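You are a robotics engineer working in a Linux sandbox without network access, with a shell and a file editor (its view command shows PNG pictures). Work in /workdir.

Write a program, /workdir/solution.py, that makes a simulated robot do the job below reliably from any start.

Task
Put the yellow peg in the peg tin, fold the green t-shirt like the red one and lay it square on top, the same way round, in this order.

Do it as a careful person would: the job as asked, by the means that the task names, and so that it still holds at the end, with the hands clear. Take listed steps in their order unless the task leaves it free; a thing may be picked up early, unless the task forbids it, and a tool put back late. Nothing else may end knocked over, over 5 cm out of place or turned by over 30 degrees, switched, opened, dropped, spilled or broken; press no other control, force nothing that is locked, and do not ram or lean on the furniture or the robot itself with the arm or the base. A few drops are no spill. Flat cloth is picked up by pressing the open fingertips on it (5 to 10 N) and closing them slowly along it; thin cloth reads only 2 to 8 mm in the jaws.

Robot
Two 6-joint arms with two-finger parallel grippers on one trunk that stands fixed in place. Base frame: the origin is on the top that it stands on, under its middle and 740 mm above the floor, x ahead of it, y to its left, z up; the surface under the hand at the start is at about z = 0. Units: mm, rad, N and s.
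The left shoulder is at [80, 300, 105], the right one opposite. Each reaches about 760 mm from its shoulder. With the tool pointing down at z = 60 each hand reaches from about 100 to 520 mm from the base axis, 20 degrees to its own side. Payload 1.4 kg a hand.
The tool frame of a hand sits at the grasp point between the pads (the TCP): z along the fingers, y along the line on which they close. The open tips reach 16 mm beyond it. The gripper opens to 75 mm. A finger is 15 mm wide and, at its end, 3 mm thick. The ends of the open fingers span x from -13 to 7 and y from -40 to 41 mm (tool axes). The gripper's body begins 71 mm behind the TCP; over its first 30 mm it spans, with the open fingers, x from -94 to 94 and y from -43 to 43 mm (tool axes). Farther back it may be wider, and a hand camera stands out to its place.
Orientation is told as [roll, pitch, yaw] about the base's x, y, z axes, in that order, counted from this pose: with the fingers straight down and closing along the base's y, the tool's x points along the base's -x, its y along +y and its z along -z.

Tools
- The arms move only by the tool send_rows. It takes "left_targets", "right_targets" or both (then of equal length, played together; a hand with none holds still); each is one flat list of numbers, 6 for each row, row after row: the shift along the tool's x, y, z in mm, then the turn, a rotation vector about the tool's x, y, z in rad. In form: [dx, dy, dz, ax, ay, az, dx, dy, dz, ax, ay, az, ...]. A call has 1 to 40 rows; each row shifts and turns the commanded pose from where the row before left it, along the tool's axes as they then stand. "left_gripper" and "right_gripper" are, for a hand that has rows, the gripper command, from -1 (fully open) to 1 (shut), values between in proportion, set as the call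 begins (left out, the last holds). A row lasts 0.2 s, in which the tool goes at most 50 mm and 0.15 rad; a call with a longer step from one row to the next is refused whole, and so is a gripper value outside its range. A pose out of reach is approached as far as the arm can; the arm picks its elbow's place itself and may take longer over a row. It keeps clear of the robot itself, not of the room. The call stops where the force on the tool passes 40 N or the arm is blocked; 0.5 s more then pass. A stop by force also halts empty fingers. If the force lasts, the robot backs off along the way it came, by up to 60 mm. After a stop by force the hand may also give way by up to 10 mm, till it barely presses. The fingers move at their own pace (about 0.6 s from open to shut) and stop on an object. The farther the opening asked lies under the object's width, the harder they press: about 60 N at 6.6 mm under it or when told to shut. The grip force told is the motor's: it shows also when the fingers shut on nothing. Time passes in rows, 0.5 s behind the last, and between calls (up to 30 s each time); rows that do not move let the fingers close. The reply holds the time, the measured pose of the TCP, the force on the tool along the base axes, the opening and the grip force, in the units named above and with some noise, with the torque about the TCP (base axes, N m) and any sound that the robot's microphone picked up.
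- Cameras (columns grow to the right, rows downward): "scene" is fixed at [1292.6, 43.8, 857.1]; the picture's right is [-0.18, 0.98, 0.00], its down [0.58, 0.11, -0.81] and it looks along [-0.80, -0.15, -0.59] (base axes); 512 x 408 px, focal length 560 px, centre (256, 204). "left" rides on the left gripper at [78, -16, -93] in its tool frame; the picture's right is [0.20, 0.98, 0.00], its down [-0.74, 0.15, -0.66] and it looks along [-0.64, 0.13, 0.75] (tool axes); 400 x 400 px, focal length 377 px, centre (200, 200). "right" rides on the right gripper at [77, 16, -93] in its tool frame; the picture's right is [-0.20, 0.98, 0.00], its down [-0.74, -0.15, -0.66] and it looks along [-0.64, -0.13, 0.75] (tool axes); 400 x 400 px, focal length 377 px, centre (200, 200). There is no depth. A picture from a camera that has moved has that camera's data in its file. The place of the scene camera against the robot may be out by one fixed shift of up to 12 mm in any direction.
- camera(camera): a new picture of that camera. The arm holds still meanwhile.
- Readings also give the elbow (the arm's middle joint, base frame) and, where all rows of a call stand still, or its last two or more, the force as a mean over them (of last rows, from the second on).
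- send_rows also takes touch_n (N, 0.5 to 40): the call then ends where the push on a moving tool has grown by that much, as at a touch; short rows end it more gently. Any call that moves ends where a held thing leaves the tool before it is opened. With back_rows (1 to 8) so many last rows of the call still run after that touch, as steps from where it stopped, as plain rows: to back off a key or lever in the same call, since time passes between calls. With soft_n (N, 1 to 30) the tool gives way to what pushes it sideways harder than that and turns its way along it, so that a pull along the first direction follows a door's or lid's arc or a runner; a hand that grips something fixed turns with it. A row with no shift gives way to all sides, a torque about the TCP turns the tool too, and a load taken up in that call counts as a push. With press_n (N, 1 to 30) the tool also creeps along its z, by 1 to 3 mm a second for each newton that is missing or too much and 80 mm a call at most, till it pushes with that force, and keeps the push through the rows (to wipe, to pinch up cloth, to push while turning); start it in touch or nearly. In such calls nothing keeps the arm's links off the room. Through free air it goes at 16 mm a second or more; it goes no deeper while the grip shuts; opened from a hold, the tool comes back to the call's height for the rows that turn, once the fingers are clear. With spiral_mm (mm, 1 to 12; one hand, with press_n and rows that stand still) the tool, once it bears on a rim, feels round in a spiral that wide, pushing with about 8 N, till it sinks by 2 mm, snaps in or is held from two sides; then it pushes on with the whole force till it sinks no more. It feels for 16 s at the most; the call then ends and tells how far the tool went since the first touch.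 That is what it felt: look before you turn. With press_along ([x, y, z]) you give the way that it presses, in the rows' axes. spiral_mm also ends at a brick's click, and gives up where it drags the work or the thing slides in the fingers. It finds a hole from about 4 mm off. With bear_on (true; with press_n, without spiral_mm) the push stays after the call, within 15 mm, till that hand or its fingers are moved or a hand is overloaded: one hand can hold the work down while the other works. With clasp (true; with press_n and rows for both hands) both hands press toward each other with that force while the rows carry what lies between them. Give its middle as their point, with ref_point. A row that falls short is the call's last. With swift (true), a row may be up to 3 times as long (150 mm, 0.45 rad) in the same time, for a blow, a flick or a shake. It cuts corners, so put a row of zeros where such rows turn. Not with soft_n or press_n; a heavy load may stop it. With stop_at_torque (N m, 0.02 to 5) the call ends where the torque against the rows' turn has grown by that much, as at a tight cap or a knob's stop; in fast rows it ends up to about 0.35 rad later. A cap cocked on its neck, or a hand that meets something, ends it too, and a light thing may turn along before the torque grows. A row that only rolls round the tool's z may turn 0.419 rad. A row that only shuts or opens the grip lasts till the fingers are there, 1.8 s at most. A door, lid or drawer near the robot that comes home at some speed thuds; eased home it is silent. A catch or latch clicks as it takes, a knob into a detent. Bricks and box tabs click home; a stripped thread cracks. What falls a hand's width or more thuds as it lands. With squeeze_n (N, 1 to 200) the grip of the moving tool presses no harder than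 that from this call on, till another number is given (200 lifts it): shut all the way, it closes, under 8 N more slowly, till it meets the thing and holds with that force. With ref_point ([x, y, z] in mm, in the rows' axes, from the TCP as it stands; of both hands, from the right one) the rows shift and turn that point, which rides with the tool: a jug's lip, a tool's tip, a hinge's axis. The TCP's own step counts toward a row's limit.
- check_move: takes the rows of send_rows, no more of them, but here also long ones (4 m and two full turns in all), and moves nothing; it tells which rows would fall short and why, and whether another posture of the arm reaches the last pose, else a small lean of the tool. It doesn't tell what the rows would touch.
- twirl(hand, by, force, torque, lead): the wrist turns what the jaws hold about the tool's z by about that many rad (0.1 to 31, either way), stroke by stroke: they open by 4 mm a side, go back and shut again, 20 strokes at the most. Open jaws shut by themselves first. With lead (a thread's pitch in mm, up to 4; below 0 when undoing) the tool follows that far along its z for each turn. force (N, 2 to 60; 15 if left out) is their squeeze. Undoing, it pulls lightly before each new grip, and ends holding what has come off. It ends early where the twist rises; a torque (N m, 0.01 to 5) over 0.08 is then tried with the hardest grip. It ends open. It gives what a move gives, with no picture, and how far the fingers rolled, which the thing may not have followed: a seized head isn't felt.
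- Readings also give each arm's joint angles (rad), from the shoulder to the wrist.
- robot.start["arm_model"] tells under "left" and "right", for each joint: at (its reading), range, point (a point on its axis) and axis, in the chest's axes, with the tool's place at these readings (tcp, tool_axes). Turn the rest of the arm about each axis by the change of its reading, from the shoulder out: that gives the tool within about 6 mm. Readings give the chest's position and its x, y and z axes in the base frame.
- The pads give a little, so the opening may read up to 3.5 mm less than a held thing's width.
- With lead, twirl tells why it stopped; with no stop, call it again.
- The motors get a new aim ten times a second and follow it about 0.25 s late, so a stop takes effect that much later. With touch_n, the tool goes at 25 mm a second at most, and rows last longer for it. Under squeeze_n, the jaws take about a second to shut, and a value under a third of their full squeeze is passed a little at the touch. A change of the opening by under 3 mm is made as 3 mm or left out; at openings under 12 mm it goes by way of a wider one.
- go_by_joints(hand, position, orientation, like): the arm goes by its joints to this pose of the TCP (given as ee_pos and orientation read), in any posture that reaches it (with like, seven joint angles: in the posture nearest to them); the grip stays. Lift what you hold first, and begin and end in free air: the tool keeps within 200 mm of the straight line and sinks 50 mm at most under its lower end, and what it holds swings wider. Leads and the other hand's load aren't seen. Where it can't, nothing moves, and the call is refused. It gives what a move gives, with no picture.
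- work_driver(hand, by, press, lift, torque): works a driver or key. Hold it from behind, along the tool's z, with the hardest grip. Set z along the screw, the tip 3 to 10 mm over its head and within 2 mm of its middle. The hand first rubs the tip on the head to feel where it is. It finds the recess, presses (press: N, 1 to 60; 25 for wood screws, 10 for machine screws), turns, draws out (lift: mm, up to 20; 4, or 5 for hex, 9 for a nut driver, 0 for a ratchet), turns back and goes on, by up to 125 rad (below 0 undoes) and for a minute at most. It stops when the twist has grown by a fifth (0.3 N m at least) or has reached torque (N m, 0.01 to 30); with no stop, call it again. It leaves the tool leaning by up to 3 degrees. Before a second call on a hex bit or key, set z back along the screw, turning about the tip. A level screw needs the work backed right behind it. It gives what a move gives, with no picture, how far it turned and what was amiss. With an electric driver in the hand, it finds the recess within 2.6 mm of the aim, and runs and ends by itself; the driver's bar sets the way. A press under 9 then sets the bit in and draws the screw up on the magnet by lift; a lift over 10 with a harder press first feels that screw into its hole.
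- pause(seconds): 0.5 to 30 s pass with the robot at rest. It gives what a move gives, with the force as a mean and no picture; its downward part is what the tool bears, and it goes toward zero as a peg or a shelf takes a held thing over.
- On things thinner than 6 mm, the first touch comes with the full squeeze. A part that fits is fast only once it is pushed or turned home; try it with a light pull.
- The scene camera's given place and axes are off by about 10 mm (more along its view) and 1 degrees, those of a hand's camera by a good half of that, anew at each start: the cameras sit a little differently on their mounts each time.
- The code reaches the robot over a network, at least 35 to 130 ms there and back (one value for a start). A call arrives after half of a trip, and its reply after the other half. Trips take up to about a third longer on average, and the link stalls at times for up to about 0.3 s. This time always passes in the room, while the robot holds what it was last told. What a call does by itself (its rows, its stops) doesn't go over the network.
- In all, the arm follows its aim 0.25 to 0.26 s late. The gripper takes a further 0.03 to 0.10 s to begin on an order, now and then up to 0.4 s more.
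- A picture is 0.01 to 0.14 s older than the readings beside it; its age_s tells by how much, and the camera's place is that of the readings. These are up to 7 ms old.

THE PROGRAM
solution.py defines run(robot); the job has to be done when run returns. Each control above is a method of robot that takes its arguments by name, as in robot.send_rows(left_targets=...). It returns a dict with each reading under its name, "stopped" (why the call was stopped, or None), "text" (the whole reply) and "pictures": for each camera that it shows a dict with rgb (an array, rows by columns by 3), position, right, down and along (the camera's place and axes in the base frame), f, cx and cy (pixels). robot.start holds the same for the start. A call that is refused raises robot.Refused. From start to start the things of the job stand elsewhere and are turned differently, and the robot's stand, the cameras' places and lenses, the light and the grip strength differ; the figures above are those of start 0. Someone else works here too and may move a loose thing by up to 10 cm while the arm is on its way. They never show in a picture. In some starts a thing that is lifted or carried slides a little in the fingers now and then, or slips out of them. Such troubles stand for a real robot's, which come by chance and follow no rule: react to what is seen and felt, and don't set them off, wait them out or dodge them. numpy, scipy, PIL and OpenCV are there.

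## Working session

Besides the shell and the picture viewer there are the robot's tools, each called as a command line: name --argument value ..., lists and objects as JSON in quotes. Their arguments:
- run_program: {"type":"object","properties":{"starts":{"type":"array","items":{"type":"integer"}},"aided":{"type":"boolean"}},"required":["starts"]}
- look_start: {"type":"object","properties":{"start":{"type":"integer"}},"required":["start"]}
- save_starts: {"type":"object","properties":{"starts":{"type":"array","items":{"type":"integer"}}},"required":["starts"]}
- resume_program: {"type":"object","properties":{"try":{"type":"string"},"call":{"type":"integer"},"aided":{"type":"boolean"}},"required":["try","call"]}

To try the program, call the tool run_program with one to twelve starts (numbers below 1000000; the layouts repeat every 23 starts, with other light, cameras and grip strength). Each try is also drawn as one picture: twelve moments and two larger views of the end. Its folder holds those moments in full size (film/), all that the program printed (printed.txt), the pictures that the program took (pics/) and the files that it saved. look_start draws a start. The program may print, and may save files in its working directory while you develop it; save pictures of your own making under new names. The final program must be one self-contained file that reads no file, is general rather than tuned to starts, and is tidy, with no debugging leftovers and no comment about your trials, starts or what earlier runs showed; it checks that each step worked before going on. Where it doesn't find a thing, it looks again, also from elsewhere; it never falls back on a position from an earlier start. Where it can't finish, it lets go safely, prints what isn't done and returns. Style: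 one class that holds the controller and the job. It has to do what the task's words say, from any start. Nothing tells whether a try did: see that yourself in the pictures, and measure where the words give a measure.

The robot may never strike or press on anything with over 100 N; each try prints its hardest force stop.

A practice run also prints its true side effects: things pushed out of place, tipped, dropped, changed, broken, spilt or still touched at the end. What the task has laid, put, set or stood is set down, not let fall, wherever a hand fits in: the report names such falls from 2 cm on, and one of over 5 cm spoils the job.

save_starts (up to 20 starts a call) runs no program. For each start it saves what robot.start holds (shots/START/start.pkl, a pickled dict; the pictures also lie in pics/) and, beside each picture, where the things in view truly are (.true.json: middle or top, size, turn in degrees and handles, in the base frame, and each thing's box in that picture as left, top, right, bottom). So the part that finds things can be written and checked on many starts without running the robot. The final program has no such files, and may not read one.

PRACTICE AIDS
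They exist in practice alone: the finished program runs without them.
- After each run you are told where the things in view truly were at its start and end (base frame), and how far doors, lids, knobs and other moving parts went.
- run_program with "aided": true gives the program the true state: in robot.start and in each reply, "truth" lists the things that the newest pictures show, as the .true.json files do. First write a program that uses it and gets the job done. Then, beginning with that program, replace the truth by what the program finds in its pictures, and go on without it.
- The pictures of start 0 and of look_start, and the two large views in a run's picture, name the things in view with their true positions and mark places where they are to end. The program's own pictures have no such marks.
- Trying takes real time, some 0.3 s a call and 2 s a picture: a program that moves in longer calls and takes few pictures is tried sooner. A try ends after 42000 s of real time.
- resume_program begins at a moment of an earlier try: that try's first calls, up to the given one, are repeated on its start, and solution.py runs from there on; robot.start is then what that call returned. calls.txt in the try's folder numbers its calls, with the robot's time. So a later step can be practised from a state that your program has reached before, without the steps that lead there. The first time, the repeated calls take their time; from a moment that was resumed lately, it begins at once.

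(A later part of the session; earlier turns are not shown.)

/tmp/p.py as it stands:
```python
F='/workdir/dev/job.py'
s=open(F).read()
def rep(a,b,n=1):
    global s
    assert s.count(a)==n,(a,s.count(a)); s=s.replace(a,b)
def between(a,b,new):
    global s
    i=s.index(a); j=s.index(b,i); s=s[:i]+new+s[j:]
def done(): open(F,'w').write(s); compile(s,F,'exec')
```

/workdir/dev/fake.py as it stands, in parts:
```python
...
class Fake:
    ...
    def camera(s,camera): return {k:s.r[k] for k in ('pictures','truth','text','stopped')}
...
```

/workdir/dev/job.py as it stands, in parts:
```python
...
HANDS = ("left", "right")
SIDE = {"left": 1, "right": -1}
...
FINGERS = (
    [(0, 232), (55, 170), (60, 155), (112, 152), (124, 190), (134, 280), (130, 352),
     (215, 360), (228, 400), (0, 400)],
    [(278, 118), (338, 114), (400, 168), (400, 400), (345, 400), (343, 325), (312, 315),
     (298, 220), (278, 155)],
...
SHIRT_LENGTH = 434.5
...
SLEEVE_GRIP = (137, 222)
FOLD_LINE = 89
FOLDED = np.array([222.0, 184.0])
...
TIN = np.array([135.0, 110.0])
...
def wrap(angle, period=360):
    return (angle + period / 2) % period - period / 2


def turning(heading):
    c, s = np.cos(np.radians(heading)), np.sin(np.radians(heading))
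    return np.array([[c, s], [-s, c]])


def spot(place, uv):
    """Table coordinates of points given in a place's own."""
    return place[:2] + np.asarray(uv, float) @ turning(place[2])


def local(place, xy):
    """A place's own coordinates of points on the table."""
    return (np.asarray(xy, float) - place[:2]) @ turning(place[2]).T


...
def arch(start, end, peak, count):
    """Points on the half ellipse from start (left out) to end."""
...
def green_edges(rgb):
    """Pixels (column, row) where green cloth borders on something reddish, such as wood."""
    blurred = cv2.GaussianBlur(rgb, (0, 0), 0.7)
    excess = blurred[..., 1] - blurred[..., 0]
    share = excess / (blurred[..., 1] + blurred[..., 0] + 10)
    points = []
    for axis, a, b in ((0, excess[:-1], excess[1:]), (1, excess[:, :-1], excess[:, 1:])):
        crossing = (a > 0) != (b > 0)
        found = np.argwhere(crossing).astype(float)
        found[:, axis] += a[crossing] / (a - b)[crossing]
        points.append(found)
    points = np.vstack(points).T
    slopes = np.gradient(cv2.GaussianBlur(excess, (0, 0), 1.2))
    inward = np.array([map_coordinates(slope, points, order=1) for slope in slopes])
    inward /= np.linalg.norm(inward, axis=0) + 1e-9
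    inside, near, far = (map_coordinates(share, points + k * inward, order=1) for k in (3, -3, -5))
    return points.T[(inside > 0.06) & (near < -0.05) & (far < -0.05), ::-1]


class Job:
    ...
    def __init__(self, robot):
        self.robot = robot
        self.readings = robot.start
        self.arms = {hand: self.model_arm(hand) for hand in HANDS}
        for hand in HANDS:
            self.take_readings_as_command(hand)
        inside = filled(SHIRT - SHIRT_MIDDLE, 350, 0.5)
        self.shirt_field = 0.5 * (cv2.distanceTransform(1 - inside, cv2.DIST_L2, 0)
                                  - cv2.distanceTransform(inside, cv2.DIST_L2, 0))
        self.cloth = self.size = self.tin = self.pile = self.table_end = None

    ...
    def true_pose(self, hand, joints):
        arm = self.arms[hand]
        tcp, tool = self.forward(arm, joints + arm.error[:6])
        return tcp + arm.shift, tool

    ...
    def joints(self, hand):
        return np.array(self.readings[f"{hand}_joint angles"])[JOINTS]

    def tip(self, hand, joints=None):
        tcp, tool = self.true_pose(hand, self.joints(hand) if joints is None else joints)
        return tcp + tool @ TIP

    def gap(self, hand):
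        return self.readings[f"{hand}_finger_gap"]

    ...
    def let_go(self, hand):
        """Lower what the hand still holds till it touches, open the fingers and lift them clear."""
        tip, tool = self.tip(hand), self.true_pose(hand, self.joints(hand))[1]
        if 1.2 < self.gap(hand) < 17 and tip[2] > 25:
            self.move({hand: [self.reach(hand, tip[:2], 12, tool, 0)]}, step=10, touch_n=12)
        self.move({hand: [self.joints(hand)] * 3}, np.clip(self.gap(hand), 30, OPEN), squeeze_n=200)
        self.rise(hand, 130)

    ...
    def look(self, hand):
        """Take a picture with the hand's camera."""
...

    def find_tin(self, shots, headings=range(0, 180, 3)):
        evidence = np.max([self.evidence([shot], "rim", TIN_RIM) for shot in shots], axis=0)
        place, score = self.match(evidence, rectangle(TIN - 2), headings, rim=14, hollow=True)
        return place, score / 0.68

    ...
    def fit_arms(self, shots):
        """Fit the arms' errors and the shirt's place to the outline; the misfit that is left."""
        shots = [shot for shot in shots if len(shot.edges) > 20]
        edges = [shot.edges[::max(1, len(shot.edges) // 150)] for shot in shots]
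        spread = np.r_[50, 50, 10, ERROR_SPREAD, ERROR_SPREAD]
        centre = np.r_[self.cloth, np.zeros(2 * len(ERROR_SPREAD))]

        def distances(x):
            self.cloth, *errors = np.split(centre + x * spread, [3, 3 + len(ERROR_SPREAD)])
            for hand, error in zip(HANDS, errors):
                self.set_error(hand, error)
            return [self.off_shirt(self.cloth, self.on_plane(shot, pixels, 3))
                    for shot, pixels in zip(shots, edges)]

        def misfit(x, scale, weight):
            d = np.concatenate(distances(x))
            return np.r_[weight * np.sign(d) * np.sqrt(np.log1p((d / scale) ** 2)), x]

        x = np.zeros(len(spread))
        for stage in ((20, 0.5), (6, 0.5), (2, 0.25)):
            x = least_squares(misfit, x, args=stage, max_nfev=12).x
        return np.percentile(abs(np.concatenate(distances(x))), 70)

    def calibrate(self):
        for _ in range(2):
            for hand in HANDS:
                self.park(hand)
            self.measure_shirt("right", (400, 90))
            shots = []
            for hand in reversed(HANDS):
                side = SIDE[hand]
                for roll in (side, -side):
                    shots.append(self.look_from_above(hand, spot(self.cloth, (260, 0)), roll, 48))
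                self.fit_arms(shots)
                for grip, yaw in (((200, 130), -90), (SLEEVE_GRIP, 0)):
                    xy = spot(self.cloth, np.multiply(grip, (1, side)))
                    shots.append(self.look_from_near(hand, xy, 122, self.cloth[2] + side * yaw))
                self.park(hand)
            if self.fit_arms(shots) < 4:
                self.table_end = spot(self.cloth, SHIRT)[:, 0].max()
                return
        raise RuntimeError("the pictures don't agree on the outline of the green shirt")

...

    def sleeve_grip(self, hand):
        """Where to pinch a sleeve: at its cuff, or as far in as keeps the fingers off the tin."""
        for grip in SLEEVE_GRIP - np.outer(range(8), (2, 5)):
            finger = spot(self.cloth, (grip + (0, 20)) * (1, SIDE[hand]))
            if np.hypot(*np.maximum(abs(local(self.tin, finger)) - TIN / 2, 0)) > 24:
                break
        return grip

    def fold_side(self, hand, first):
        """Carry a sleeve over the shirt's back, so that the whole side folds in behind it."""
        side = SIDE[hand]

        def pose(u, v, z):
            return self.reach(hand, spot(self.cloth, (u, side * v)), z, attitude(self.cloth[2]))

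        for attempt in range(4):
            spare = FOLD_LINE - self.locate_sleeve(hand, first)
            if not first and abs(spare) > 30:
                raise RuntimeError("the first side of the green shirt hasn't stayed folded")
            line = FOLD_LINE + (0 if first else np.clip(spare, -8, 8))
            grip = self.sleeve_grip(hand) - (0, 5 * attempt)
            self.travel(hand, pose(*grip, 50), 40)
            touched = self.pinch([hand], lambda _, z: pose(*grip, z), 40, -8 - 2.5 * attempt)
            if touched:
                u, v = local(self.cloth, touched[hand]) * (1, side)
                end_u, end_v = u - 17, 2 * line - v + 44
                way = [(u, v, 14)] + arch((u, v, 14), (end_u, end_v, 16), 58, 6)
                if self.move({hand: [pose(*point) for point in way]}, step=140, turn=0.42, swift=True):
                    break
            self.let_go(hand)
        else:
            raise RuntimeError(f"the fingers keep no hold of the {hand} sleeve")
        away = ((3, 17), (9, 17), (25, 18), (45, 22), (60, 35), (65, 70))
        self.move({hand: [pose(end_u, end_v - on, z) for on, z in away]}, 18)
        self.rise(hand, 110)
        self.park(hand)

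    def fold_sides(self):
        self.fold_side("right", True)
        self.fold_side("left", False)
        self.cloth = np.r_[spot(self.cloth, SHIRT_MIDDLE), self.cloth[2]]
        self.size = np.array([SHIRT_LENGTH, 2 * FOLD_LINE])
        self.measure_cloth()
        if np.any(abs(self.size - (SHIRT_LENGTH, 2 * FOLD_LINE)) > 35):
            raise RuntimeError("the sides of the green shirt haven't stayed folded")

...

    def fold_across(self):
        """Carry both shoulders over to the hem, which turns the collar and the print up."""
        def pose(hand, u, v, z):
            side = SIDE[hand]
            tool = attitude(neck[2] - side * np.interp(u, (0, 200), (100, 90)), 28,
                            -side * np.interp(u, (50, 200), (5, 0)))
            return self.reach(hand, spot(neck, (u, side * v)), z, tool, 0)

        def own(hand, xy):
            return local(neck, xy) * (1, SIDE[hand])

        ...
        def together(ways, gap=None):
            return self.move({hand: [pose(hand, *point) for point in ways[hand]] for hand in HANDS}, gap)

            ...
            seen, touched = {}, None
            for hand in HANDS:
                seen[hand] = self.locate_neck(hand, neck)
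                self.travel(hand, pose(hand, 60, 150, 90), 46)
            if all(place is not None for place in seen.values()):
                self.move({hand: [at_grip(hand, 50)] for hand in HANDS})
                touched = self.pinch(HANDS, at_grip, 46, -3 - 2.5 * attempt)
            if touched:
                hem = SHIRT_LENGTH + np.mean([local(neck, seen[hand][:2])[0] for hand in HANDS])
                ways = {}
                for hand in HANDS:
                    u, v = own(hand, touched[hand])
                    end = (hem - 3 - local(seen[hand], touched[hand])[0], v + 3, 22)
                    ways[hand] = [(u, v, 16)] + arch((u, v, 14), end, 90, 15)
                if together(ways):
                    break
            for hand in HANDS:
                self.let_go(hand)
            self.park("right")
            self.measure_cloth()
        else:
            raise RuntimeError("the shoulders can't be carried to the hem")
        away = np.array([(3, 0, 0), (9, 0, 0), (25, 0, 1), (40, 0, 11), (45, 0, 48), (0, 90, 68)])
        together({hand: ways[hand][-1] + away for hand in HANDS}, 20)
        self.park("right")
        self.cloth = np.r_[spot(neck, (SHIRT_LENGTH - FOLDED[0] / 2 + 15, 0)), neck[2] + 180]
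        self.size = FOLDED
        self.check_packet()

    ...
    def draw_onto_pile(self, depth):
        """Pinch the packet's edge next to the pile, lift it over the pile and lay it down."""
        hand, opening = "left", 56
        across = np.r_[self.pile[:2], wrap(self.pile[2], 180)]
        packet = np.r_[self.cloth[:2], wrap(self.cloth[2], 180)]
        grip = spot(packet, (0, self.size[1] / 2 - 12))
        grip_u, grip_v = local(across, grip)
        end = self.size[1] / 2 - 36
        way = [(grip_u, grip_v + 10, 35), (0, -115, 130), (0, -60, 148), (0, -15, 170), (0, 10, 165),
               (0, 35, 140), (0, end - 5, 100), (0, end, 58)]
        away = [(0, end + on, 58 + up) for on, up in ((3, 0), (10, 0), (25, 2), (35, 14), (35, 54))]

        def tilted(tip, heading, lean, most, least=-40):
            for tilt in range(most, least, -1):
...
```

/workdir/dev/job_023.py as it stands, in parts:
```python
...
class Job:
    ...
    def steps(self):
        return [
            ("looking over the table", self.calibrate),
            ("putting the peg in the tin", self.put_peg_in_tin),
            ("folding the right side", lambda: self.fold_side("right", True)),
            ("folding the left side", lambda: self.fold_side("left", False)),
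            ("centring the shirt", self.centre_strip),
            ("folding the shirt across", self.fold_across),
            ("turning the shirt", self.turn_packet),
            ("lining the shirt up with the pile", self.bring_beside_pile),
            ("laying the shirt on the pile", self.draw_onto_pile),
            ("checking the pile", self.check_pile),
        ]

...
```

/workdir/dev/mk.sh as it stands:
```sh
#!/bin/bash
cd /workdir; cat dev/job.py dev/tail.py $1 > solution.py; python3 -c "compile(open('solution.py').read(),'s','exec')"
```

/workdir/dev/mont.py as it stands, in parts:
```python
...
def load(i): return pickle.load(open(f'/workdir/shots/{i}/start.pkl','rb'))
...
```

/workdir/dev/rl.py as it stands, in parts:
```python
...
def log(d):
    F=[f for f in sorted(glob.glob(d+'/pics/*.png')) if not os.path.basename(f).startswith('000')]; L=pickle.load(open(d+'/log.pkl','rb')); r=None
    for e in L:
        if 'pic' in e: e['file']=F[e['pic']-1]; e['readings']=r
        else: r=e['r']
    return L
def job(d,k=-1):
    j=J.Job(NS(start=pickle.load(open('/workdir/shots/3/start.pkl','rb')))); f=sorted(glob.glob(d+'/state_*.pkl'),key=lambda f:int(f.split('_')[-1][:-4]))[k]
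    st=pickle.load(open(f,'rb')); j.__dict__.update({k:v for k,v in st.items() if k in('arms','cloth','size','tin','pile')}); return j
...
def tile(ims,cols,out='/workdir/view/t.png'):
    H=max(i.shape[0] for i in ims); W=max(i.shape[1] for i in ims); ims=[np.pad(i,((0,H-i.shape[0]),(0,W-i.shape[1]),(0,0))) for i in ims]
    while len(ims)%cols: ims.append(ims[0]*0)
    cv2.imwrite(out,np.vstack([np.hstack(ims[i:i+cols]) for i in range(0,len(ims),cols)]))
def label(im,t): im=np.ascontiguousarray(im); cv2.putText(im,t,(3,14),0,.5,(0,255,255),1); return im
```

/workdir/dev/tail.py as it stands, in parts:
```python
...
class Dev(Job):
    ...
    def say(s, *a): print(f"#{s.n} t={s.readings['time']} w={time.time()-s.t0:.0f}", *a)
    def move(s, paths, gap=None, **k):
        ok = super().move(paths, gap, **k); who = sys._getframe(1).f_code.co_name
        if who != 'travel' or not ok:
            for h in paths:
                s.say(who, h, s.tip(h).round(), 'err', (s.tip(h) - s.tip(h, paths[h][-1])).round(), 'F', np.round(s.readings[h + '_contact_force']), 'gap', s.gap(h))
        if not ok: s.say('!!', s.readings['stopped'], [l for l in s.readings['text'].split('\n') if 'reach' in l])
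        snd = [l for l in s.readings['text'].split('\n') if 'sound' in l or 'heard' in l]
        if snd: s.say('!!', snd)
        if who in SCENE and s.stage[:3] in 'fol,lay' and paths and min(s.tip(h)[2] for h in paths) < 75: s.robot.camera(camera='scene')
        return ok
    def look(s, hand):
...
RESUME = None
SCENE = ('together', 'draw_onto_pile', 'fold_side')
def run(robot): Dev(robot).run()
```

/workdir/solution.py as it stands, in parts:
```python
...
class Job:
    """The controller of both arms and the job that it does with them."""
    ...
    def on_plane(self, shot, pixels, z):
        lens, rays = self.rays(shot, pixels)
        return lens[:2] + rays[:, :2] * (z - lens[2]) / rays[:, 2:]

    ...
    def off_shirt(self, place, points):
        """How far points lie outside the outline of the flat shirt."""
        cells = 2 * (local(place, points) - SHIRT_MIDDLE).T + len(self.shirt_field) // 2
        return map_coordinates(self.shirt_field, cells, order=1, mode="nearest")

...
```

run_program --starts '[496,497,498,499,500,503]'

```text
start 496: the program ran to its end; ended at 67 s after 24 calls; force stops 0; side effects: none; picture: runs/026_start496/film.png
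truly, at the start (base frame, mm): yellow peg middle [542.0, -146.0, 8.0], turned 111.0 degrees; camp tin top [308.0, -237.0, 4.0], turned 71.0 degrees; green t-shirt middle [331.0, 171.0, 2.0], its own corners (two of the hem, then the upper outer ends) [[559.0, 342.0, 2.0], [566.0, 9.0, 2.0], [221.0, -84.0, 3.0], [211.0, 421.0, 3.0]], the middle of its top edge [128.0, 167.0, 2.0], 100% lying open; dolly peg middle [301.0, -274.0, 12.0], turned 161.0 degrees; peg tin middle [308.0, -237.0, 18.0], turned 71.0 degrees; dolly peg middle [296.0, -253.0, 12.0], turned -19.0 degrees; kitchen scale middle [70.0, -580.0, 129.0], turned 180.0 degrees
truly, at the end (base frame, mm): yellow peg middle [542.0, -146.0, 8.0], turned 111.0 degrees; camp tin top [308.0, -237.0, 4.0], turned 71.0 degrees; green t-shirt middle [331.0, 171.0, 2.0], its own corners (two of the hem, then the upper outer ends) [[559.0, 342.0, 2.0], [566.0, 9.0, 2.0], [221.0, -84.0, 3.0], [211.0, 421.0, 3.0]], the middle of its top edge [128.0, 167.0, 2.0], 100% lying open; lamp battery middle [220.0, -520.0, 141.0], turned 94.0 degrees; battery charger middle [390.0, -580.0, 150.0], turned -90.0 degrees; kitchen scale tare button middle [15.0, -494.0, 139.0], slid to -0.0 (shut 0.0, open 2.0); kitchen scale middle [70.0, -580.0, 129.0], turned 180.0 degrees; dolly peg middle [301.0, -274.0, 12.0], turned 161.0 degrees; dolly peg middle [296.0, -253.0, 12.0], turned -19.0 degrees; folded red t-shirt middle [388.0, 554.0, 31.0], turned 79.0 degrees; peg tin middle [308.0, -237.0, 18.0], turned 71.0 degrees; folded blue t-shirt middle [391.0, 565.0, 10.0], turned 76.0 degrees
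truly, parts that move: kitchen scale tare button slides from 0 (shut) to 2 (open) mm: -0 at the start, -0 to -0 on the way, -0 at the end

start 497: the program ran to its end; ended at 83 s after 26 calls; force stops 0; side effects: none; picture: runs/026_start497/film.png
truly, at the start (base frame, mm): yellow peg middle [489.0, -406.0, 8.0], turned -56.0 degrees; camp tin top [478.0, -224.0, 4.0], turned 78.0 degrees; green t-shirt middle [434.0, 46.0, 2.0], its own corners (two of the hem, then the upper outer ends) [[677.0, 196.0, 2.0], [653.0, -137.0, 2.0], [301.0, -197.0, 3.0], [338.0, 307.0, 3.0]], the middle of its top edge [232.0, 61.0, 2.0], 100% lying open; dolly peg middle [467.0, -242.0, 12.0], turned -12.0 degrees; dolly peg middle [475.0, -263.0, 12.0], turned 168.0 degrees; peg tin middle [478.0, -224.0, 18.0], turned 78.0 degrees; folded red t-shirt middle [431.0, 445.0, 31.0], turned 115.0 degrees; folded blue t-shirt middle [429.0, 455.0, 10.0], turned 113.0 degrees; lamp battery middle [320.0, -620.0, 141.0], turned 94.0 degrees; battery charger middle [490.0, -680.0, 150.0], turned -90.0 degrees; lamp battery middle [320.0, -700.0, 141.0], turned 97.0 degrees; kitchen scale middle [170.0, -680.0, 129.0], turned 180.0 degrees
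truly, at the end (base frame, mm): yellow peg middle [489.0, -406.0, 8.0], turned -56.0 degrees; camp tin top [478.0, -224.0, 4.0], turned 78.0 degrees; green t-shirt middle [434.0, 46.0, 2.0], its own corners (two of the hem, then the upper outer ends) [[677.0, 196.0, 2.0], [653.0, -137.0, 2.0], [301.0, -197.0, 3.0], [338.0, 307.0, 3.0]], the middle of its top edge [232.0, 61.0, 2.0], 100% lying open; lamp battery middle [320.0, -620.0, 141.0], turned 94.0 degrees; folded red t-shirt middle [431.0, 445.0, 31.0], turned 115.0 degrees; kitchen scale middle [170.0, -680.0, 129.0], turned 180.0 degrees; folded blue t-shirt middle [429.0, 455.0, 10.0], turned 113.0 degrees; lamp battery middle [320.0, -700.0, 141.0], turned 97.0 degrees; dolly peg middle [467.0, -242.0, 12.0], turned -12.0 degrees; dolly peg middle [475.0, -263.0, 12.0], turned 168.0 degrees; peg tin middle [478.0, -224.0, 18.0], turned 78.0 degrees; battery charger middle [490.0, -680.0, 150.0], turned -90.0 degrees

start 498: the program ran to its end; ended at 81 s after 26 calls; force stops 0; side effects: none; picture: runs/026_start498/film.png
truly, at the start (base frame, mm): yellow peg middle [482.0, -188.0, 8.0], turned 67.0 degrees; camp tin top [347.0, -225.0, 4.0], turned 119.0 degrees; green t-shirt middle [326.0, 146.0, 2.0], its own corners (two of the hem, then the upper outer ends) [[567.0, 299.0, 2.0], [547.0, -34.0, 2.0], [197.0, -99.0, 3.0], [226.0, 405.0, 3.0]], the middle of its top edge [123.0, 158.0, 2.0], 100% lying open; dolly peg middle [370.0, -256.0, 12.0], turned -151.0 degrees; dolly peg middle [350.0, -245.0, 12.0], turned 29.0 degrees; peg tin middle [347.0, -225.0, 18.0], turned 119.0 degrees; kitchen scale middle [70.0, -580.0, 129.0], turned 180.0 degrees
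truly, at the end (base frame, mm): yellow peg middle [482.0, -188.0, 8.0], turned 67.0 degrees; camp tin top [347.0, -225.0, 4.0], turned 119.0 degrees; green t-shirt middle [326.0, 146.0, 2.0], its own corners (two of the hem, then the upper outer ends) [[567.0, 299.0, 2.0], [547.0, -34.0, 2.0], [197.0, -99.0, 3.0], [226.0, 405.0, 3.0]], the middle of its top edge [123.0, 158.0, 2.0], 100% lying open; lamp battery middle [220.0, -520.0, 141.0], turned 94.0 degrees; battery charger middle [390.0, -580.0, 150.0], turned -90.0 degrees; kitchen scale tare button middle [15.0, -494.0, 139.0], slid to -0.0 (shut 0.0, open 2.0); kitchen scale middle [70.0, -580.0, 129.0], turned 180.0 degrees; dolly peg middle [350.0, -245.0, 12.0], turned 29.0 degrees; dolly peg middle [370.0, -256.0, 12.0], turned -151.0 degrees; peg tin middle [347.0, -225.0, 18.0], turned 119.0 degrees; folded blue t-shirt middle [229.0, 584.0, 10.0], turned 98.0 degrees
truly, parts that move: kitchen scale tare button slides from 0 (shut) to 2 (open) mm: -0 at the start, -0 to -0 on the way, -0 at the end

start 499: the program ran to its end; ended at 66 s after 24 calls; force stops 0; side effects: none; picture: runs/026_start499/film.png
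truly, at the start (base frame, mm): yellow peg middle [473.0, -204.0, 8.0], turned -53.0 degrees; camp tin top [317.0, -258.0, 4.0], turned 102.0 degrees; green t-shirt middle [346.0, 147.0, 2.0], its own corners (two of the hem, then the upper outer ends) [[578.0, 313.0, 2.0], [577.0, -20.0, 2.0], [230.0, -105.0, 3.0], [232.0, 400.0, 3.0]], the middle of its top edge [143.0, 148.0, 2.0], 100% lying open; dolly peg middle [330.0, -294.0, 12.0], turned -168.0 degrees; dolly peg middle [315.0, -278.0, 12.0], turned 12.0 degrees; peg tin middle [317.0, -258.0, 18.0], turned 102.0 degrees; folded red t-shirt middle [453.0, 532.0, 31.0], turned 118.0 degrees; folded blue t-shirt middle [450.0, 543.0, 10.0], turned 115.0 degrees
truly, at the end (base frame, mm): yellow peg middle [473.0, -204.0, 8.0], turned -53.0 degrees; camp tin top [317.0, -258.0, 4.0], turned 102.0 degrees; green t-shirt middle [346.0, 147.0, 2.0], its own corners (two of the hem, then the upper outer ends) [[578.0, 313.0, 2.0], [577.0, -20.0, 2.0], [230.0, -105.0, 3.0], [232.0, 400.0, 3.0]], the middle of its top edge [143.0, 148.0, 2.0], 100% lying open; lamp battery middle [270.0, -570.0, 141.0], turned 94.0 degrees; kitchen scale tare button middle [65.0, -544.0, 139.0], slid to -0.0 (shut 0.0, open 2.0); dolly peg middle [330.0, -294.0, 12.0], turned -168.0 degrees; dolly peg middle [315.0, -278.0, 12.0], turned 12.0 degrees; kitchen scale middle [120.0, -630.0, 129.0], turned 180.0 degrees; peg tin middle [317.0, -258.0, 18.0], turned 102.0 degrees; folded red t-shirt middle [453.0, 532.0, 31.0], turned 118.0 degrees; folded blue t-shirt middle [450.0, 543.0, 10.0], turned 115.0 degrees
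truly, parts that move: kitchen scale tare button slides from 0 (shut) to 2 (open) mm: -0 at the start, -0 to -0 on the way, -0 at the end

start 500: the program ran to its end; ended at 67 s after 24 calls; force stops 0; side effects: none; picture: runs/026_start500/film.png
truly, at the start (base frame, mm): yellow peg middle [515.0, -236.0, 8.0], turned 60.0 degrees; camp tin top [469.0, -116.0, 4.0], turned 96.0 degrees; green t-shirt middle [355.0, 179.0, 2.0], its own corners (two of the hem, then the upper outer ends) [[591.0, 340.0, 2.0], [582.0, 7.0, 2.0], [233.0, -70.0, 3.0], [247.0, 434.0, 3.0]], the middle of its top edge [152.0, 184.0, 2.0], 100% lying open; dolly peg middle [477.0, -153.0, 12.0], turned -174.0 degrees; dolly peg middle [463.0, -135.0, 12.0], turned 6.0 degrees; peg tin middle [469.0, -116.0, 18.0], turned 96.0 degrees; kitchen scale tare button middle [65.0, -494.0, 139.0], slid to -0.0 (shut 0.0, open 2.0); kitchen scale middle [120.0, -580.0, 129.0], turned 180.0 degrees
truly, at the end (base frame, mm): yellow peg middle [515.0, -236.0, 8.0], turned 60.0 degrees; camp tin top [469.0, -116.0, 4.0], turned 96.0 degrees; green t-shirt middle [355.0, 179.0, 2.0], its own corners (two of the hem, then the upper outer ends) [[591.0, 340.0, 2.0], [582.0, 7.0, 2.0], [233.0, -70.0, 3.0], [247.0, 434.0, 3.0]], the middle of its top edge [152.0, 184.0, 2.0], 100% lying open; lamp battery middle [270.0, -520.0, 141.0], turned 94.0 degrees; kitchen scale middle [120.0, -580.0, 129.0], turned 180.0 degrees; battery charger middle [440.0, -580.0, 150.0], turned -90.0 degrees; folded red t-shirt middle [321.0, 568.0, 31.0], turned 96.0 degrees; folded blue t-shirt middle [319.0, 573.0, 10.0], turned 93.0 degrees
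truly, parts that move: kitchen scale tare button slides from 0 (shut) to 2 (open) mm: -0 at the start, -0 to -0 on the way, -0 at the end

start 503: the program ran to its end; ended at 66 s after 24 calls; force stops 0; side effects: none; picture: runs/026_start503/film.png
truly, at the start (base frame, mm): yellow peg middle [550.0, -78.0, 8.0], turned 119.0 degrees; camp tin top [404.0, -212.0, 4.0], turned 94.0 degrees; green t-shirt middle [325.0, 166.0, 2.0], its own corners (two of the hem, then the upper outer ends) [[563.0, 323.0, 2.0], [549.0, -10.0, 2.0], [199.0, -81.0, 3.0], [221.0, 423.0, 3.0]], the middle of its top edge [122.0, 175.0, 2.0], 100% lying open; dolly peg middle [412.0, -250.0, 12.0], turned -176.0 degrees; dolly peg middle [398.0, -231.0, 12.0], turned 4.0 degrees; peg tin middle [404.0, -212.0, 18.0], turned 94.0 degrees; folded red t-shirt middle [381.0, 565.0, 31.0], turned 91.0 degrees; battery charger middle [440.0, -580.0, 150.0], turned -90.0 degrees; folded blue t-shirt middle [382.0, 573.0, 10.0], turned 88.0 degrees; lamp battery middle [270.0, -600.0, 141.0], turned 97.0 degrees; kitchen scale middle [120.0, -580.0, 129.0], turned 180.0 degrees
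truly, at the end (base frame, mm): yellow peg middle [550.0, -78.0, 8.0], turned 119.0 degrees; camp tin top [404.0, -212.0, 4.0], turned 94.0 degrees; green t-shirt middle [325.0, 166.0, 2.0], its own corners (two of the hem, then the upper outer ends) [[563.0, 323.0, 2.0], [549.0, -10.0, 2.0], [199.0, -81.0, 3.0], [221.0, 423.0, 3.0]], the middle of its top edge [122.0, 175.0, 2.0], 100% lying open; lamp battery middle [270.0, -520.0, 141.0], turned 94.0 degrees; lamp battery middle [270.0, -600.0, 141.0], turned 97.0 degrees; kitchen scale middle [120.0, -580.0, 129.0], turned 180.0 degrees; battery charger middle [440.0, -580.0, 150.0], turned -90.0 degrees; folded red t-shirt middle [381.0, 565.0, 31.0], turned 91.0 degrees; dolly peg middle [398.0, -231.0, 12.0], turned 4.0 degrees; dolly peg middle [412.0, -250.0, 12.0], turned -176.0 degrees; folded blue t-shirt middle [382.0, 573.0, 10.0], turned 88.0 degrees; peg tin middle [404.0, -212.0, 18.0], turned 94.0 degrees; wax tin middle [270.0, -800.0, 130.0], turned 90.0 degrees
```

```bash
cd /workdir && cp dev/solution_025.py solution.py && cd dev && grep calib ../runs/026*/out.txt | cut -c1-110; cat > calv.py <<'EOF'
from rl import *
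import sys
ims=[]
for d in sys.argv[1:]:
    f=sorted(glob.glob(d+'/fit_*.pkl'),key=lambda f:int(f.split('_')[-1][:-4]))[-1]; F=pickle.load(open(f,'rb'))
    j=J.Job(NS(start=pickle.load(open('/workdir/shots/3/start.pkl','rb')))); j.arms=F['arms']; j.cloth=F['cloth']
    P=[e for e in log(d) if 'pic' in e][-len(F['shots']):]
    for e,s in zip(P,F['shots']):
        s=NS(**s); im=cv2.imread(e['file']); dd=j.off_shirt(j.cloth,j.on_plane(s,s.edges,3))
        for (x,y),k in zip(s.edges,dd): cv2.circle(im,(int(x),int(y)),1,(0,255,255) if abs(k)<3 else (0,0,255) if k>0 else (255,0,0),-1)
        ims.append(label(cv2.resize(im,(320,320)),f'{d[-3:]} {s.hand} n={len(dd)} {np.percentile(abs(dd),70):.1f}'))
    for h in J.HANDS: print(d[-3:],h,(j.arms[h].error/J.ERROR_SPREAD).round(1))
tile(ims,4)
EOF
python3 calv.py ../runs/026_start500 ../runs/026_start496
```

```text
../runs/026_start496/out.txt:#8 t=21.2 w=60 calib 3.9 [115.9 163.5   1.8]
../runs/026_start496/out.txt:#17 t=50.1 w=140 calib 2.4 [136.4 173.6   0.5]
../runs/026_start496/out.txt:#22 t=63.0 w=177 calib 3.3 [133.  172.2   0.7]
../runs/026_start497/out.txt:#10 t=36.1 w=97 calib 3.9 [228.4  53.6  -3.5]
../runs/026_start497/out.txt:#19 t=65.2 w=176 calib 2.0 [229.8  57.8  -3.6]
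../runs/026_start497/out.txt:#24 t=77.8 w=211 calib 2.2 [235.1  61.3  -4. ]
../runs/026_start498/out.txt:#10 t=35.8 w=96 calib 3.9 [136.  205.9  -9. ]
../runs/026_start498/out.txt:#19 t=63.9 w=173 calib 3.9 [131.8 178.   -5.5]
../runs/026_start498/out.txt:#24 t=76.1 w=207 calib 2.8 [126.3 164.1  -4.1]
../runs/026_start499/out.txt:#8 t=20.5 w=59 calib 1.8 [140.2 156.7  -1.5]
../runs/026_start499/out.txt:#17 t=49.0 w=134 calib 2.0 [152.7 150.2  -1.4]
../runs/026_start499/out.txt:#22 t=61.3 w=169 calib 2.7 [149.3 148.7  -0.9]
../runs/026_start500/out.txt:#8 t=21.3 w=61 calib 3.9 [164.6 186.5  -0.2]
../runs/026_start500/out.txt:#17 t=50.4 w=137 calib 3.9 [155.3 187.   -1.7]
../runs/026_start500/out.txt:#22 t=62.4 w=173 calib 3.9 [152.5 186.   -1.7]
../runs/026_start503/out.txt:#8 t=21.1 w=61 calib 3.8 [125.5 193.4  -2.7]
../runs/026_start503/out.txt:#17 t=49.6 w=139 calib 1.8 [126.8 179.5  -2.6]
../runs/026_start503/out.txt:#22 t=61.9 w=174 calib 1.9 [125.1 176.8  -2.4]
500 left [ 0.7  0.2  0.   1.6  0.8 -0.9 -0.4 -0.1  0.4 -0.4 -0.5 -1.3 -0.1  0.
  0.3]
500 right [-0.2  0.6 -0.   1.8  0.3  0.9  0.2 -1.3  0.  -1.6 -0.9  0.   0.4 -0.1
 -0.3]
496 left [-0.8 -0.2  0.1  0.8 -1.   0.4  0.4 -0.7  0.  -0.4 -0.5 -0.4  0.5  0.1
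  0.2]
496 right [ 0.1 -0.  -0.5 -0.8  1.7  0.   0.1  0.  -0.5  2.3  0.9 -0.  -0.2 -0.2
 -0.2]
```

View /workdir/view/t.png

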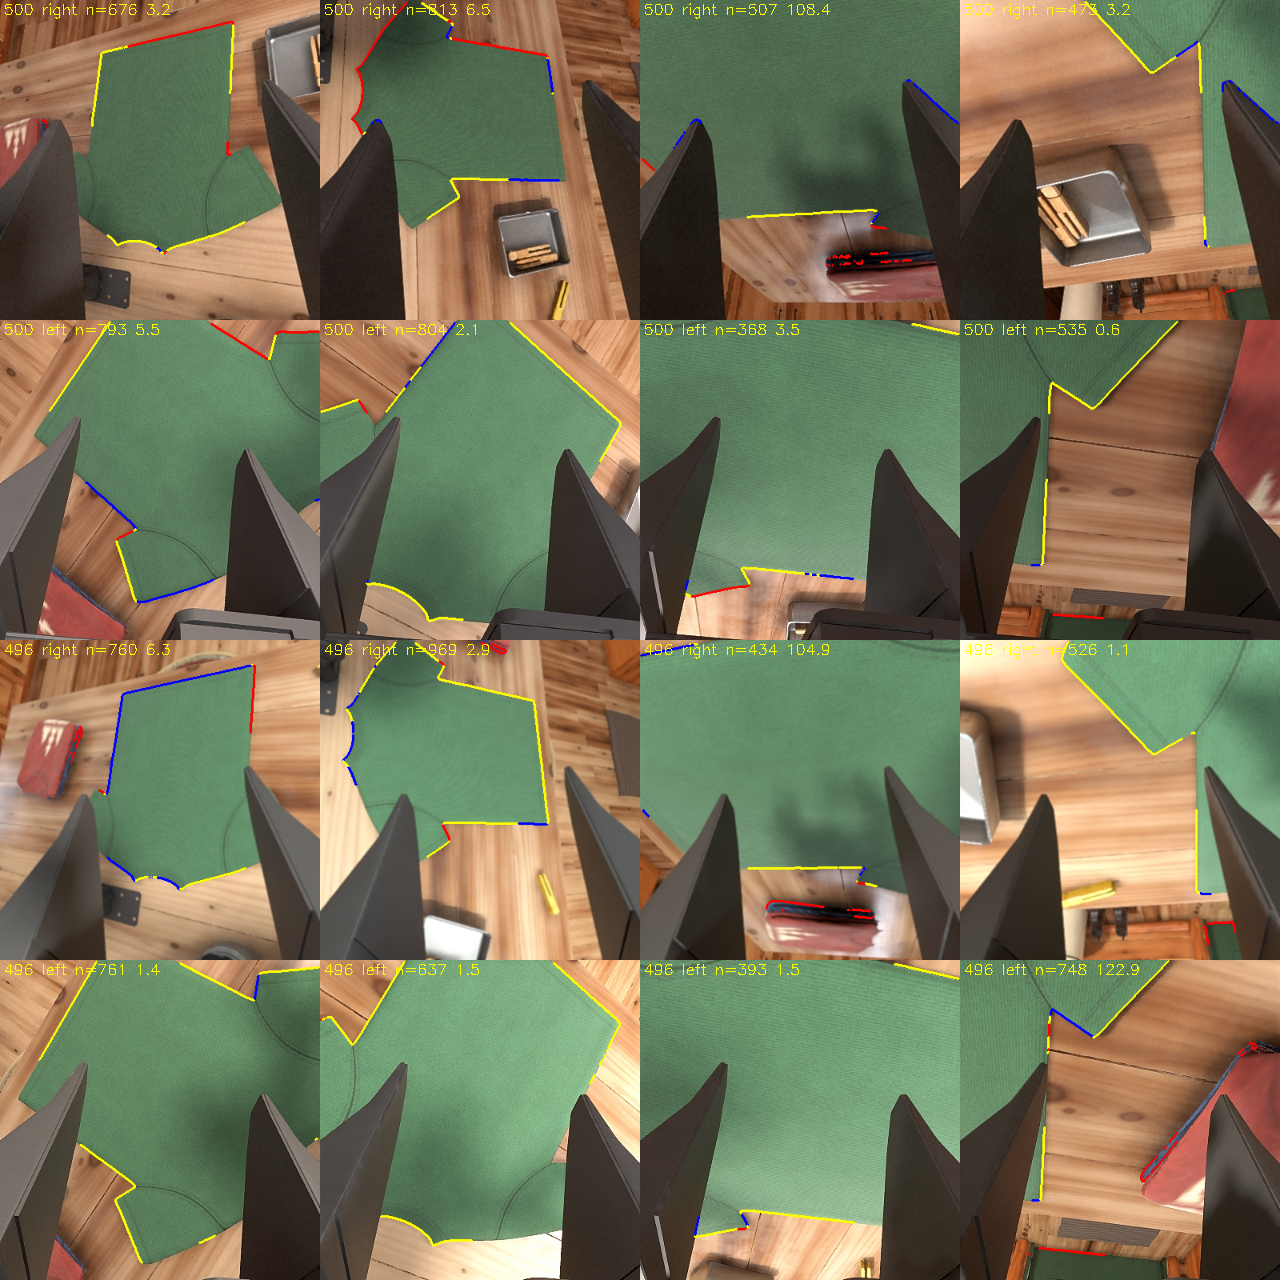

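```bash
cd /workdir/dev && cat > land.py <<'EOF'
from rl import *
import re
rows=[]
for d in sys.argv[1:]:
    if not os.path.exists(d+'/end.pkl'): continue
    st={s['stage']:s for s in (pickle.load(open(f,'rb')) for f in glob.glob(d+'/state_*.pkl'))}; END=pickle.load(open(d+'/end.pkl','rb'))
    c,p=END['cloth'],END['pile']; b=st['laying the shirt on the pile']; j=job(d); L=[e for e in pickle.load(open(d+'/log.pkl','rb')) if e['stage']=='laying the shirt on the pile' and e['name']=='send_rows']
    T=[]
    for e in L:
        j.readings=e['r']; tool=j.true_pose('left',j.joints('left'))[1]; T.append((e['k'].get('left_gripper'),j.tip('left'),j.gap('left'),tool))
    k=[i for i,t in enumerate(T) if t[0]==1][-1]
    touch,shut,end=T[k-1],T[k],T[k+1]
    loc=lambda t:np.r_[J.local(p,t[1][:2]),t[1][2]]; lc=lambda t:J.local(b['cloth'],t[1][:2])
    z=shut[3][:,2]; lean=np.degrees(np.arcsin(z[:2]@J.turning(p[2])[0])); tilt=np.degrees(np.arcsin(end[3][:2,2]@J.turning(p[2])[1]))
    off=J.local(p,c[:2]); w=b['size'][1]
    print(d[-7:-8:-1],d[-3:],'off',off.round(),'ang %2.0f'%J.wrap(c[2]-p[2]),'w %d>%d'%(w,END['size'][1]),'l %d>%d'%(b['size'][0],END['size'][0]),'| touch',(lc(touch)-[0,w/2]).round(),'z%.0f'%touch[1][2],'shut',(lc(shut)-[0,w/2]).round(),'gap',shut[2],end[2],'end',(loc(end)-[0,w/2-36,0]).round(),'lean %.0f tilt %.0f'%(lean,tilt),'a0 %.0f'%J.wrap(b['cloth'][2]-p[2]),'lead %.0f trail %.0f'%(off[1]+END['size'][1]/2,off[1]-END['size'][1]/2))
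EOF
python3 land.py ../runs/023* ../runs/024* ../runs/025* | sed 's/\. / /g; s/\.\]/]/g'
```

```text
t 461 off [-5  4] ang  3 w 190>202 l 219>211 | touch [  3 -13] z9 shut [  4 -19] gap 5.6 5.4 end [ 2 -2 65] lean 12 tilt -9 a0 -1 lead 105 trail -97
t 464 off [ 11 -14] ang -10 w 187>188 l 151>209 | touch [  1 -12] z15 shut [  7 -14] gap 5.3 5.3 end [ 2  1 57] lean 29 tilt -8 a0 -3 lead 80 trail -108
t 465 off [-11 -13] ang  0 w 187>194 l 214>207 | touch [  1 -11] z8 shut [  3 -13] gap 4.4 4.3 end [-1  0 59] lean 15 tilt -9 a0 -1 lead 84 trail -111
t 468 off [-7  1] ang -3 w 181>185 l 220>215 | touch [  0 -11] z13 shut [  4 -13] gap 4.2 4.0 end [-1  3 69] lean 36 tilt -7 a0 0 lead 93 trail -92
t 470 off [-5 -3] ang  3 w 182>191 l 210>206 | touch [  4 -12] z13 shut [  8 -13] gap 5.3 5.3 end [ 6  2 62] lean 30 tilt -8 a0 -0 lead 93 trail -99
t 472 off [-6 -6] ang  4 w 185>187 l 206>202 | touch [  0 -10] z9 shut [  2 -15] gap 5.8 5.6 end [-1  0 66] lean 7 tilt -9 a0 -1 lead 87 trail -100
t 482 off [-4  1] ang  5 w 182>192 l 217>210 | touch [  3 -12] z13 shut [  5 -16] gap 6.1 6.1 end [ 2  1 63] lean 22 tilt -8 a0 1 lead 97 trail -96
t 485 off [ 1 11] ang  4 w 184>196 l 208>206 | touch [  0 -11] z7 shut [  0 -19] gap 6.5 6.5 end [-1  1 62] lean 5 tilt -9 a0 3 lead 109 trail -87
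t 486 off [-3  7] ang  3 w 183>182 l 213>209 | touch [  3 -13] z8 shut [  6 -15] gap 5.4 5.1 end [ 2  1 59] lean 15 tilt -9 a0 -1 lead 98 trail -84
t 487 off [-8 -4] ang  1 w 184>182 l 217>216 | touch [  0 -13] z10 shut [  6 -16] gap 5.0 5.0 end [ 2 -1 59] lean 30 tilt -8 a0 -0 lead 87 trail -95
t 490 off [-4 -0] ang  4 w 186>191 l 201>196 | touch [  4 -14] z14 shut [  6 -16] gap 4.8 4.8 end [ 2 -0 66] lean 18 tilt -9 a0 -0 lead 96 trail -96
t 491 off [ -6 -35] ang -22 w 197>204 l 213>199 | touch [  5 -14] z21 shut [ 10 -18] gap 6.9 3.9 end [-1 -9 65] lean 32 tilt -6 a0 -2 lead 68 trail -137
t 492 off [-2 -0] ang  6 w 189>200 l 217>215 | touch [  1 -10] z7 shut [ -0 -13] gap 5.6 5.4 end [-1  3 66] lean 10 tilt -9 a0 0 lead 100 trail -100
t 496 off [-3 -6] ang -1 w 179>197 l 214>208 | touch [  1 -12] z9 shut [  3 -16] gap 6.3 6.3 end [-3 -0 60] lean 17 tilt -9 a0 0 lead 92 trail -105
t 497 off [-2  6] ang  3 w 188>188 l 224>216 | touch [  4 -14] z13 shut [  7 -17] gap 5.8 5.8 end [ 3  0 59] lean 13 tilt -10 a0 -1 lead 100 trail -88
t 498 off [-5 -7] ang  2 w 191>200 l 201>201 | touch [  1 -13] z10 shut [  3 -17] gap 5.6 5.6 end [-1  1 62] lean 8 tilt -9 a0 2 lead 93 trail -107
t 499 off [ 2 -7] ang  6 w 186>188 l 216>202 | touch [  3 -13] z15 shut [  8 -16] gap 5.5 5.3 end [ 5 -1 63] lean 24 tilt -9 a0 1 lead 88 trail -101
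t 503 off [ -2 -10] ang  4 w 190>198 l 210>208 | touch [  1 -11] z9 shut [  4 -14] gap 5.4 5.1 end [-2  0 63] lean 16 tilt -9 a0 1 lead 89 trail -110
```

```bash
cd /workdir/dev && ls -t | head -60 | tr '\n' ' '; grep -n "FOLD_LINE =\|hem -\|hem +" job_023.py job_024.py; cat > cross.py <<'EOF'
from rl import *
import re
for d in sys.argv[1:]:
    st={s['stage']:s for s in (pickle.load(open(f,'rb')) for f in glob.glob(d+'/state_*.pkl'))}
    if 'turning the shirt' not in st: continue
    t=open(d+'/out.txt').read(); t=t[t.index('===== folding the shirt across'):t.index('===== turning')]
    A=lambda s:np.array([float(x) for x in s.split()])
    N=[(A(a),A(b)) for a,b in re.findall(r'neck \w+ \[(.*?)\] \[(.*?)\]',t)][-2:]
    if len(N)<2: continue
    neck=N[0][0]; seen=[a+b for a,b in N]; n0=np.r_[np.mean(seen,0)[:2],neck[2]]
    P=[A(a) for a in re.findall(r'pinch \w+ \[(.*?)\]',t)][-4:]; G=re.findall(r'pinch .* gap (.*)',t)[-2:]; E=[A(a) for a in re.findall(r'together \w+ \[(.*?)\]',t)][-4:-2]
    u=lambda p:J.local(n0,p[:2])[0]
    b=st['turning the shirt']; c=u(b['cloth']); l=b['size'][0]
    strip=re.findall(r'folded shirt pic \d+ \[(.*?)\]',t)
    print(d[-3:],'strip %.0f'%(A(strip[-2])[3] if len(strip)>1 else 0),'seen',[round(J.local(neck,s[:2])[0]) for s in seen],'touch',[round(J.local(s,p[:2])[0]) for s,p in zip(seen,P[:2])],'shut',[round(J.local(s,p[:2])[0]) for s,p in zip(seen,P[2:])],G,'end',[round(u(p)) for p in E],'z',[round(p[2]) for p in E],'fold %.0f collar %.0f len %.0f'%(c-l/2,c+l/2,l),'collar-end %.0f'%(c+l/2-np.mean([u(p) for p in E])))
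EOF
python3 cross.py ../runs/024* ../runs/025*
```

```text
land.py calv.py only_calib.py solution_025.py __pycache__ tail.py dry.py job.py job_024.py pile.py v.py draw.py stages.py show.sh job_023.py tin3.py tin2.py tinset.py fin.py sh.py ov2.py ov.py rl.py mk.sh vis.py prep.pkl prep.py cal7.py lin.pkl cal5.py cal6.py cal4.py cal3.pkl cal3.py cal2.pkl cal2.py cal.pkl cal.py layouts.pkl exp_drag.py fake.py fk.sh exp_fold.py base.py coll.pkl coll.py strip.py rect.py kin.py stiff.py outline.py views.py tile.py m2.py lay.py mont.py job_024.py:52:FOLD_LINE = 89
job_024.py:796:                    end = (hem - 3 - local(seen[hand], touched[hand])[0], v + 3, 22)
461 strip 423 seen [9, 9] touch [13, 13] shut [19, 17] ['2.4', '3.2'] end [417, 417] z [30, 31] fold 244 collar 455 len 212 collar-end 39
464 strip 436 seen [4, 4] touch [13, 12] shut [22, 18] ['2.8', '4.0'] end [413, 416] z [30, 29] fold 241 collar 456 len 215 collar-end 41
465 strip 438 seen [1, -5] touch [12, 11] shut [20, 16] ['3.1', '2.7'] end [415, 414] z [28, 33] fold 229 collar 441 len 212 collar-end 27
468 strip 438 seen [2, 2] touch [13, 11] shut [22, 15] ['2.8', '3.2'] end [417, 416] z [31, 32] fold 251 collar 468 len 217 collar-end 51
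470 strip 437 seen [1, 4] touch [12, 12] shut [22, 17] ['3.0', '2.7'] end [418, 416] z [31, 31] fold 244 collar 457 len 213 collar-end 40
472 strip 422 seen [8, 9] touch [12, 11] shut [20, 16] ['2.7', '3.4'] end [417, 414] z [27, 26] fold 246 collar 452 len 207 collar-end 37
482 strip 437 seen [-3, 4] touch [12, 12] shut [21, 16] ['2.9', '3.1'] end [416, 416] z [34, 33] fold 238 collar 453 len 215 collar-end 37
485 strip 425 seen [6, 7] touch [11, 12] shut [18, 18] ['2.7', '3.4'] end [415, 414] z [27, 32] fold 245 collar 453 len 208 collar-end 39
486 strip 425 seen [8, 8] touch [12, 13] shut [22, 18] ['2.4', '2.7'] end [413, 416] z [28, 31] fold 238 collar 455 len 217 collar-end 41
487 strip 423 seen [19, 18] touch [14, 13] shut [22, 16] ['3.5', '2.8'] end [417, 416] z [34, 31] fold 241 collar 457 len 216 collar-end 41
490 strip 435 seen [2, 2] touch [11, 14] shut [20, 19] ['2.7', '2.9'] end [418, 416] z [31, 29] fold 250 collar 455 len 204 collar-end 38
491 strip 429 seen [7, 8] touch [14, 12] shut [25, 17] ['3.0', '3.0'] end [419, 417] z [36, 31] fold 248 collar 460 len 212 collar-end 42
492 strip 437 seen [3, -1] touch [15, 11] shut [19, 15] ['2.8', '3.3'] end [416, 416] z [34, 33] fold 240 collar 451 len 211 collar-end 35
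496 strip 439 seen [-1, -6] touch [13, 11] shut [21, 14] ['3.9', '2.7'] end [417, 417] z [28, 32] fold 236 collar 450 len 214 collar-end 33
497 strip 430 seen [1, 6] touch [13, 13] shut [21, 18] ['2.9', '3.6'] end [417, 419] z [32, 38] fold 255 collar 476 len 221 collar-end 57
498 strip 437 seen [3, -3] touch [12, 11] shut [23, 13] ['4.0', '2.6'] end [414, 415] z [28, 45] fold 246 collar 444 len 198 collar-end 29
499 strip 438 seen [-4, -1] touch [13, 10] shut [28, 15] ['7.6', '3.0'] end [413, 417] z [29, 34] fold 254 collar 470 len 216 collar-end 55
503 strip 437 seen [-1, -7] touch [14, 14] shut [21, 16] ['2.6', '2.6'] end [413, 413] z [27, 30] fold 238 collar 452 len 214 collar-end 39
```

```bash
cd /workdir/dev && cp job.py job_025.py && cp /tmp/p.py p.py && cat > /tmp/e2.py <<'EOF'
exec(open('/workdir/dev/p.py').read())
rep("FOLD_LINE = 89","FOLD_LINE = 86")
rep('''    inside, near, far = (map_coordinates(share, points + k * inward, order=1) for k in (3, -3, -5))
    return points.T[(inside > 0.06) & (near < -0.05) & (far < -0.05), ::-1]
''','''    inside, near, far = (map_coordinates(share, points + k * inward, order=1) for k in (3, -3, -5))
    bluish = map_coordinates(blurred[..., 2] - blurred[..., 1], points + 3 * inward, order=1) > 0
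    return points.T[(inside > 0.06) & (near < -0.05) & (far < -0.05) & ~bluish, ::-1]
''')
rep('''    [(0, 232), (55, 170), (60, 155), (112, 152), (124, 190)''','''    [(0, 212), (50, 160), (56, 144), (112, 144), (124, 190)''')
rep('''    [(278, 118), (338, 114), (400, 168), (400, 400)''','''    [(278, 108), (322, 94), (346, 94), (400, 142), (400, 400)''')
rep("return np.percentile(abs(np.concatenate(distances(x))), 70)","return np.median(abs(np.concatenate(distances(x))))")
rep("if self.fit_arms(shots) < 4:","if self.fit_arms(shots) < 5:")
between("    def sleeve_grip(","    def fold_side(",'''    def room_at_cuff(self, hand):
        """How far the finger that reaches round a cuff would stay from the tin."""
        finger = spot(self.cloth, np.add(SLEEVE_GRIP, (0, 20)) * (1, SIDE[hand]))
        return np.hypot(*np.maximum(abs(local(self.tin, finger)) - TIN / 2, 0))

''')
rep('''            grip = self.sleeve_grip(hand) - (0, 5 * attempt)
''','''            grip = np.subtract(SLEEVE_GRIP, (0, 4 * attempt + np.clip(22 - self.room_at_cuff(hand), 0, 9)))
''')
rep('''        self.fold_side("right", True)
        self.fold_side("left", False)
''','''        """Begin on the right, or on the left to draw the right cuff away from the tin."""
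        first, second = HANDS if self.room_at_cuff("right") < 14 else reversed(HANDS)
        self.fold_side(first, True)
        self.fold_side(second, False)
''')
rep('''    def fold_across(self):''','''    def locate_hem(self, neck):
        """How much farther from the neck's place the hem lies now than on the flat shirt."""
        shifts = []
        for hand in HANDS:
            shot = self.look(hand)
            u, v = (local(neck, self.on_plane(shot, shot.edges, 5)) - (SHIRT_LENGTH, 0)).T
            found = u[(abs(u) < 40) & (abs(v) < FOLD_LINE - 10)]
            if len(found) > 20:
                shifts.append(np.median(found))
        return np.mean(shifts) if shifts else 0

    def fold_across(self):''')
between("                hem = SHIRT_LENGTH + np.mean(","            for hand in HANDS:\n                self.let_go(hand)",'''                ways = {}
                for hand in HANDS:
                    u, v = own(hand, touched[hand])
                    end = (SHIRT_LENGTH - 38 - local(seen[hand], touched[hand])[0], v + 3, 22)
                    ways[hand] = np.array([(u, v, 16)] + arch((u, v, 14), end, 90, 15))
                if together({hand: way[:-3] for hand, way in ways.items()}):
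                    shift = self.locate_hem(neck)
                    ways = {hand: way[-3:] + (shift, 0, 0) for hand, way in ways.items()}
                    together(ways)
                    break
''')
rep("(SHIRT_LENGTH - FOLDED[0] / 2 + 15, 0)","(SHIRT_LENGTH - FOLDED[0] / 2 + 5, 0)")
rep('''        packet = np.r_[self.cloth[:2], wrap(self.cloth[2], 180)]
''','''        packet = np.r_[spot(self.cloth, (-5, 0)), wrap(self.cloth[2], 180)]
''')
done()
t=open('/workdir/dev/tail.py').read()
t=t.replace("""    def find_tin(s""","""    def locate_hem(s, neck):
        r = super().locate_hem(neck); s.say('hem', round(r, 1)); return r
    def tell(s):
        if 'truth' not in s.robot.start: return
        t = s.truth.get('green t-shirt')
        if t: s.say('TRUTH', t['neck'], t['own_corners'], t['centre'], t['top_z'])
    def measure_cloth(s, z=12):
        super().measure_cloth(z); s.tell()
    def find_tin(s""",1)
t=t.replace("""< 75: s.robot.camera(camera='scene')
""","""< 75: s.robot.camera(camera='scene'); s.tell()
""").replace("SCENE = ('together', 'draw_onto_pile', 'fold_side')","SCENE = ('together', 'pinch')")
open('/workdir/dev/tail.py','w').write(t)
EOF
python3 /tmp/e2.py && cd /workdir && dev/mk.sh && (timeout 560 python3 dev/dry.py 8 6 > /tmp/d1.txt 2>&1 & timeout 560 python3 dev/dry.py 17 1 > /tmp/d2.txt 2>&1; wait); cat /tmp/d1.txt /tmp/d2.txt
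cd dev; python3 - <<'EOF'
from rl import *
ims=[]
for d in sorted(glob.glob('../runs/026*')):
    P=[e for e in log(d) if 'pic' in e]
    for h in ('right','left'):
        e=[e for e in P if e['k']['camera']==h][-2]; im=cv2.imread(e['file'])
        if h=='left': im=im[:,::-1].copy()
        cv2.polylines(im,[np.array(p) for p in J.FINGERS],True,(0,255,255)); ims.append(label(cv2.resize(im,(210,210)),d[-3:]+h))
tile(ims,6)
EOF
```

```text
== 8
The peg is in the tin and the green shirt lies folded on the red one.
  time 301.6 looks 37
== 6
The peg is in the tin and the green shirt lies folded on the red one.
  time 269.8 looks 34
== 17
The peg is in the tin and the green shirt lies folded on the red one.
  time 293.4 looks 36
== 1
The peg is in the tin and the green shirt lies folded on the red one.
  time 262.6 looks 35
```

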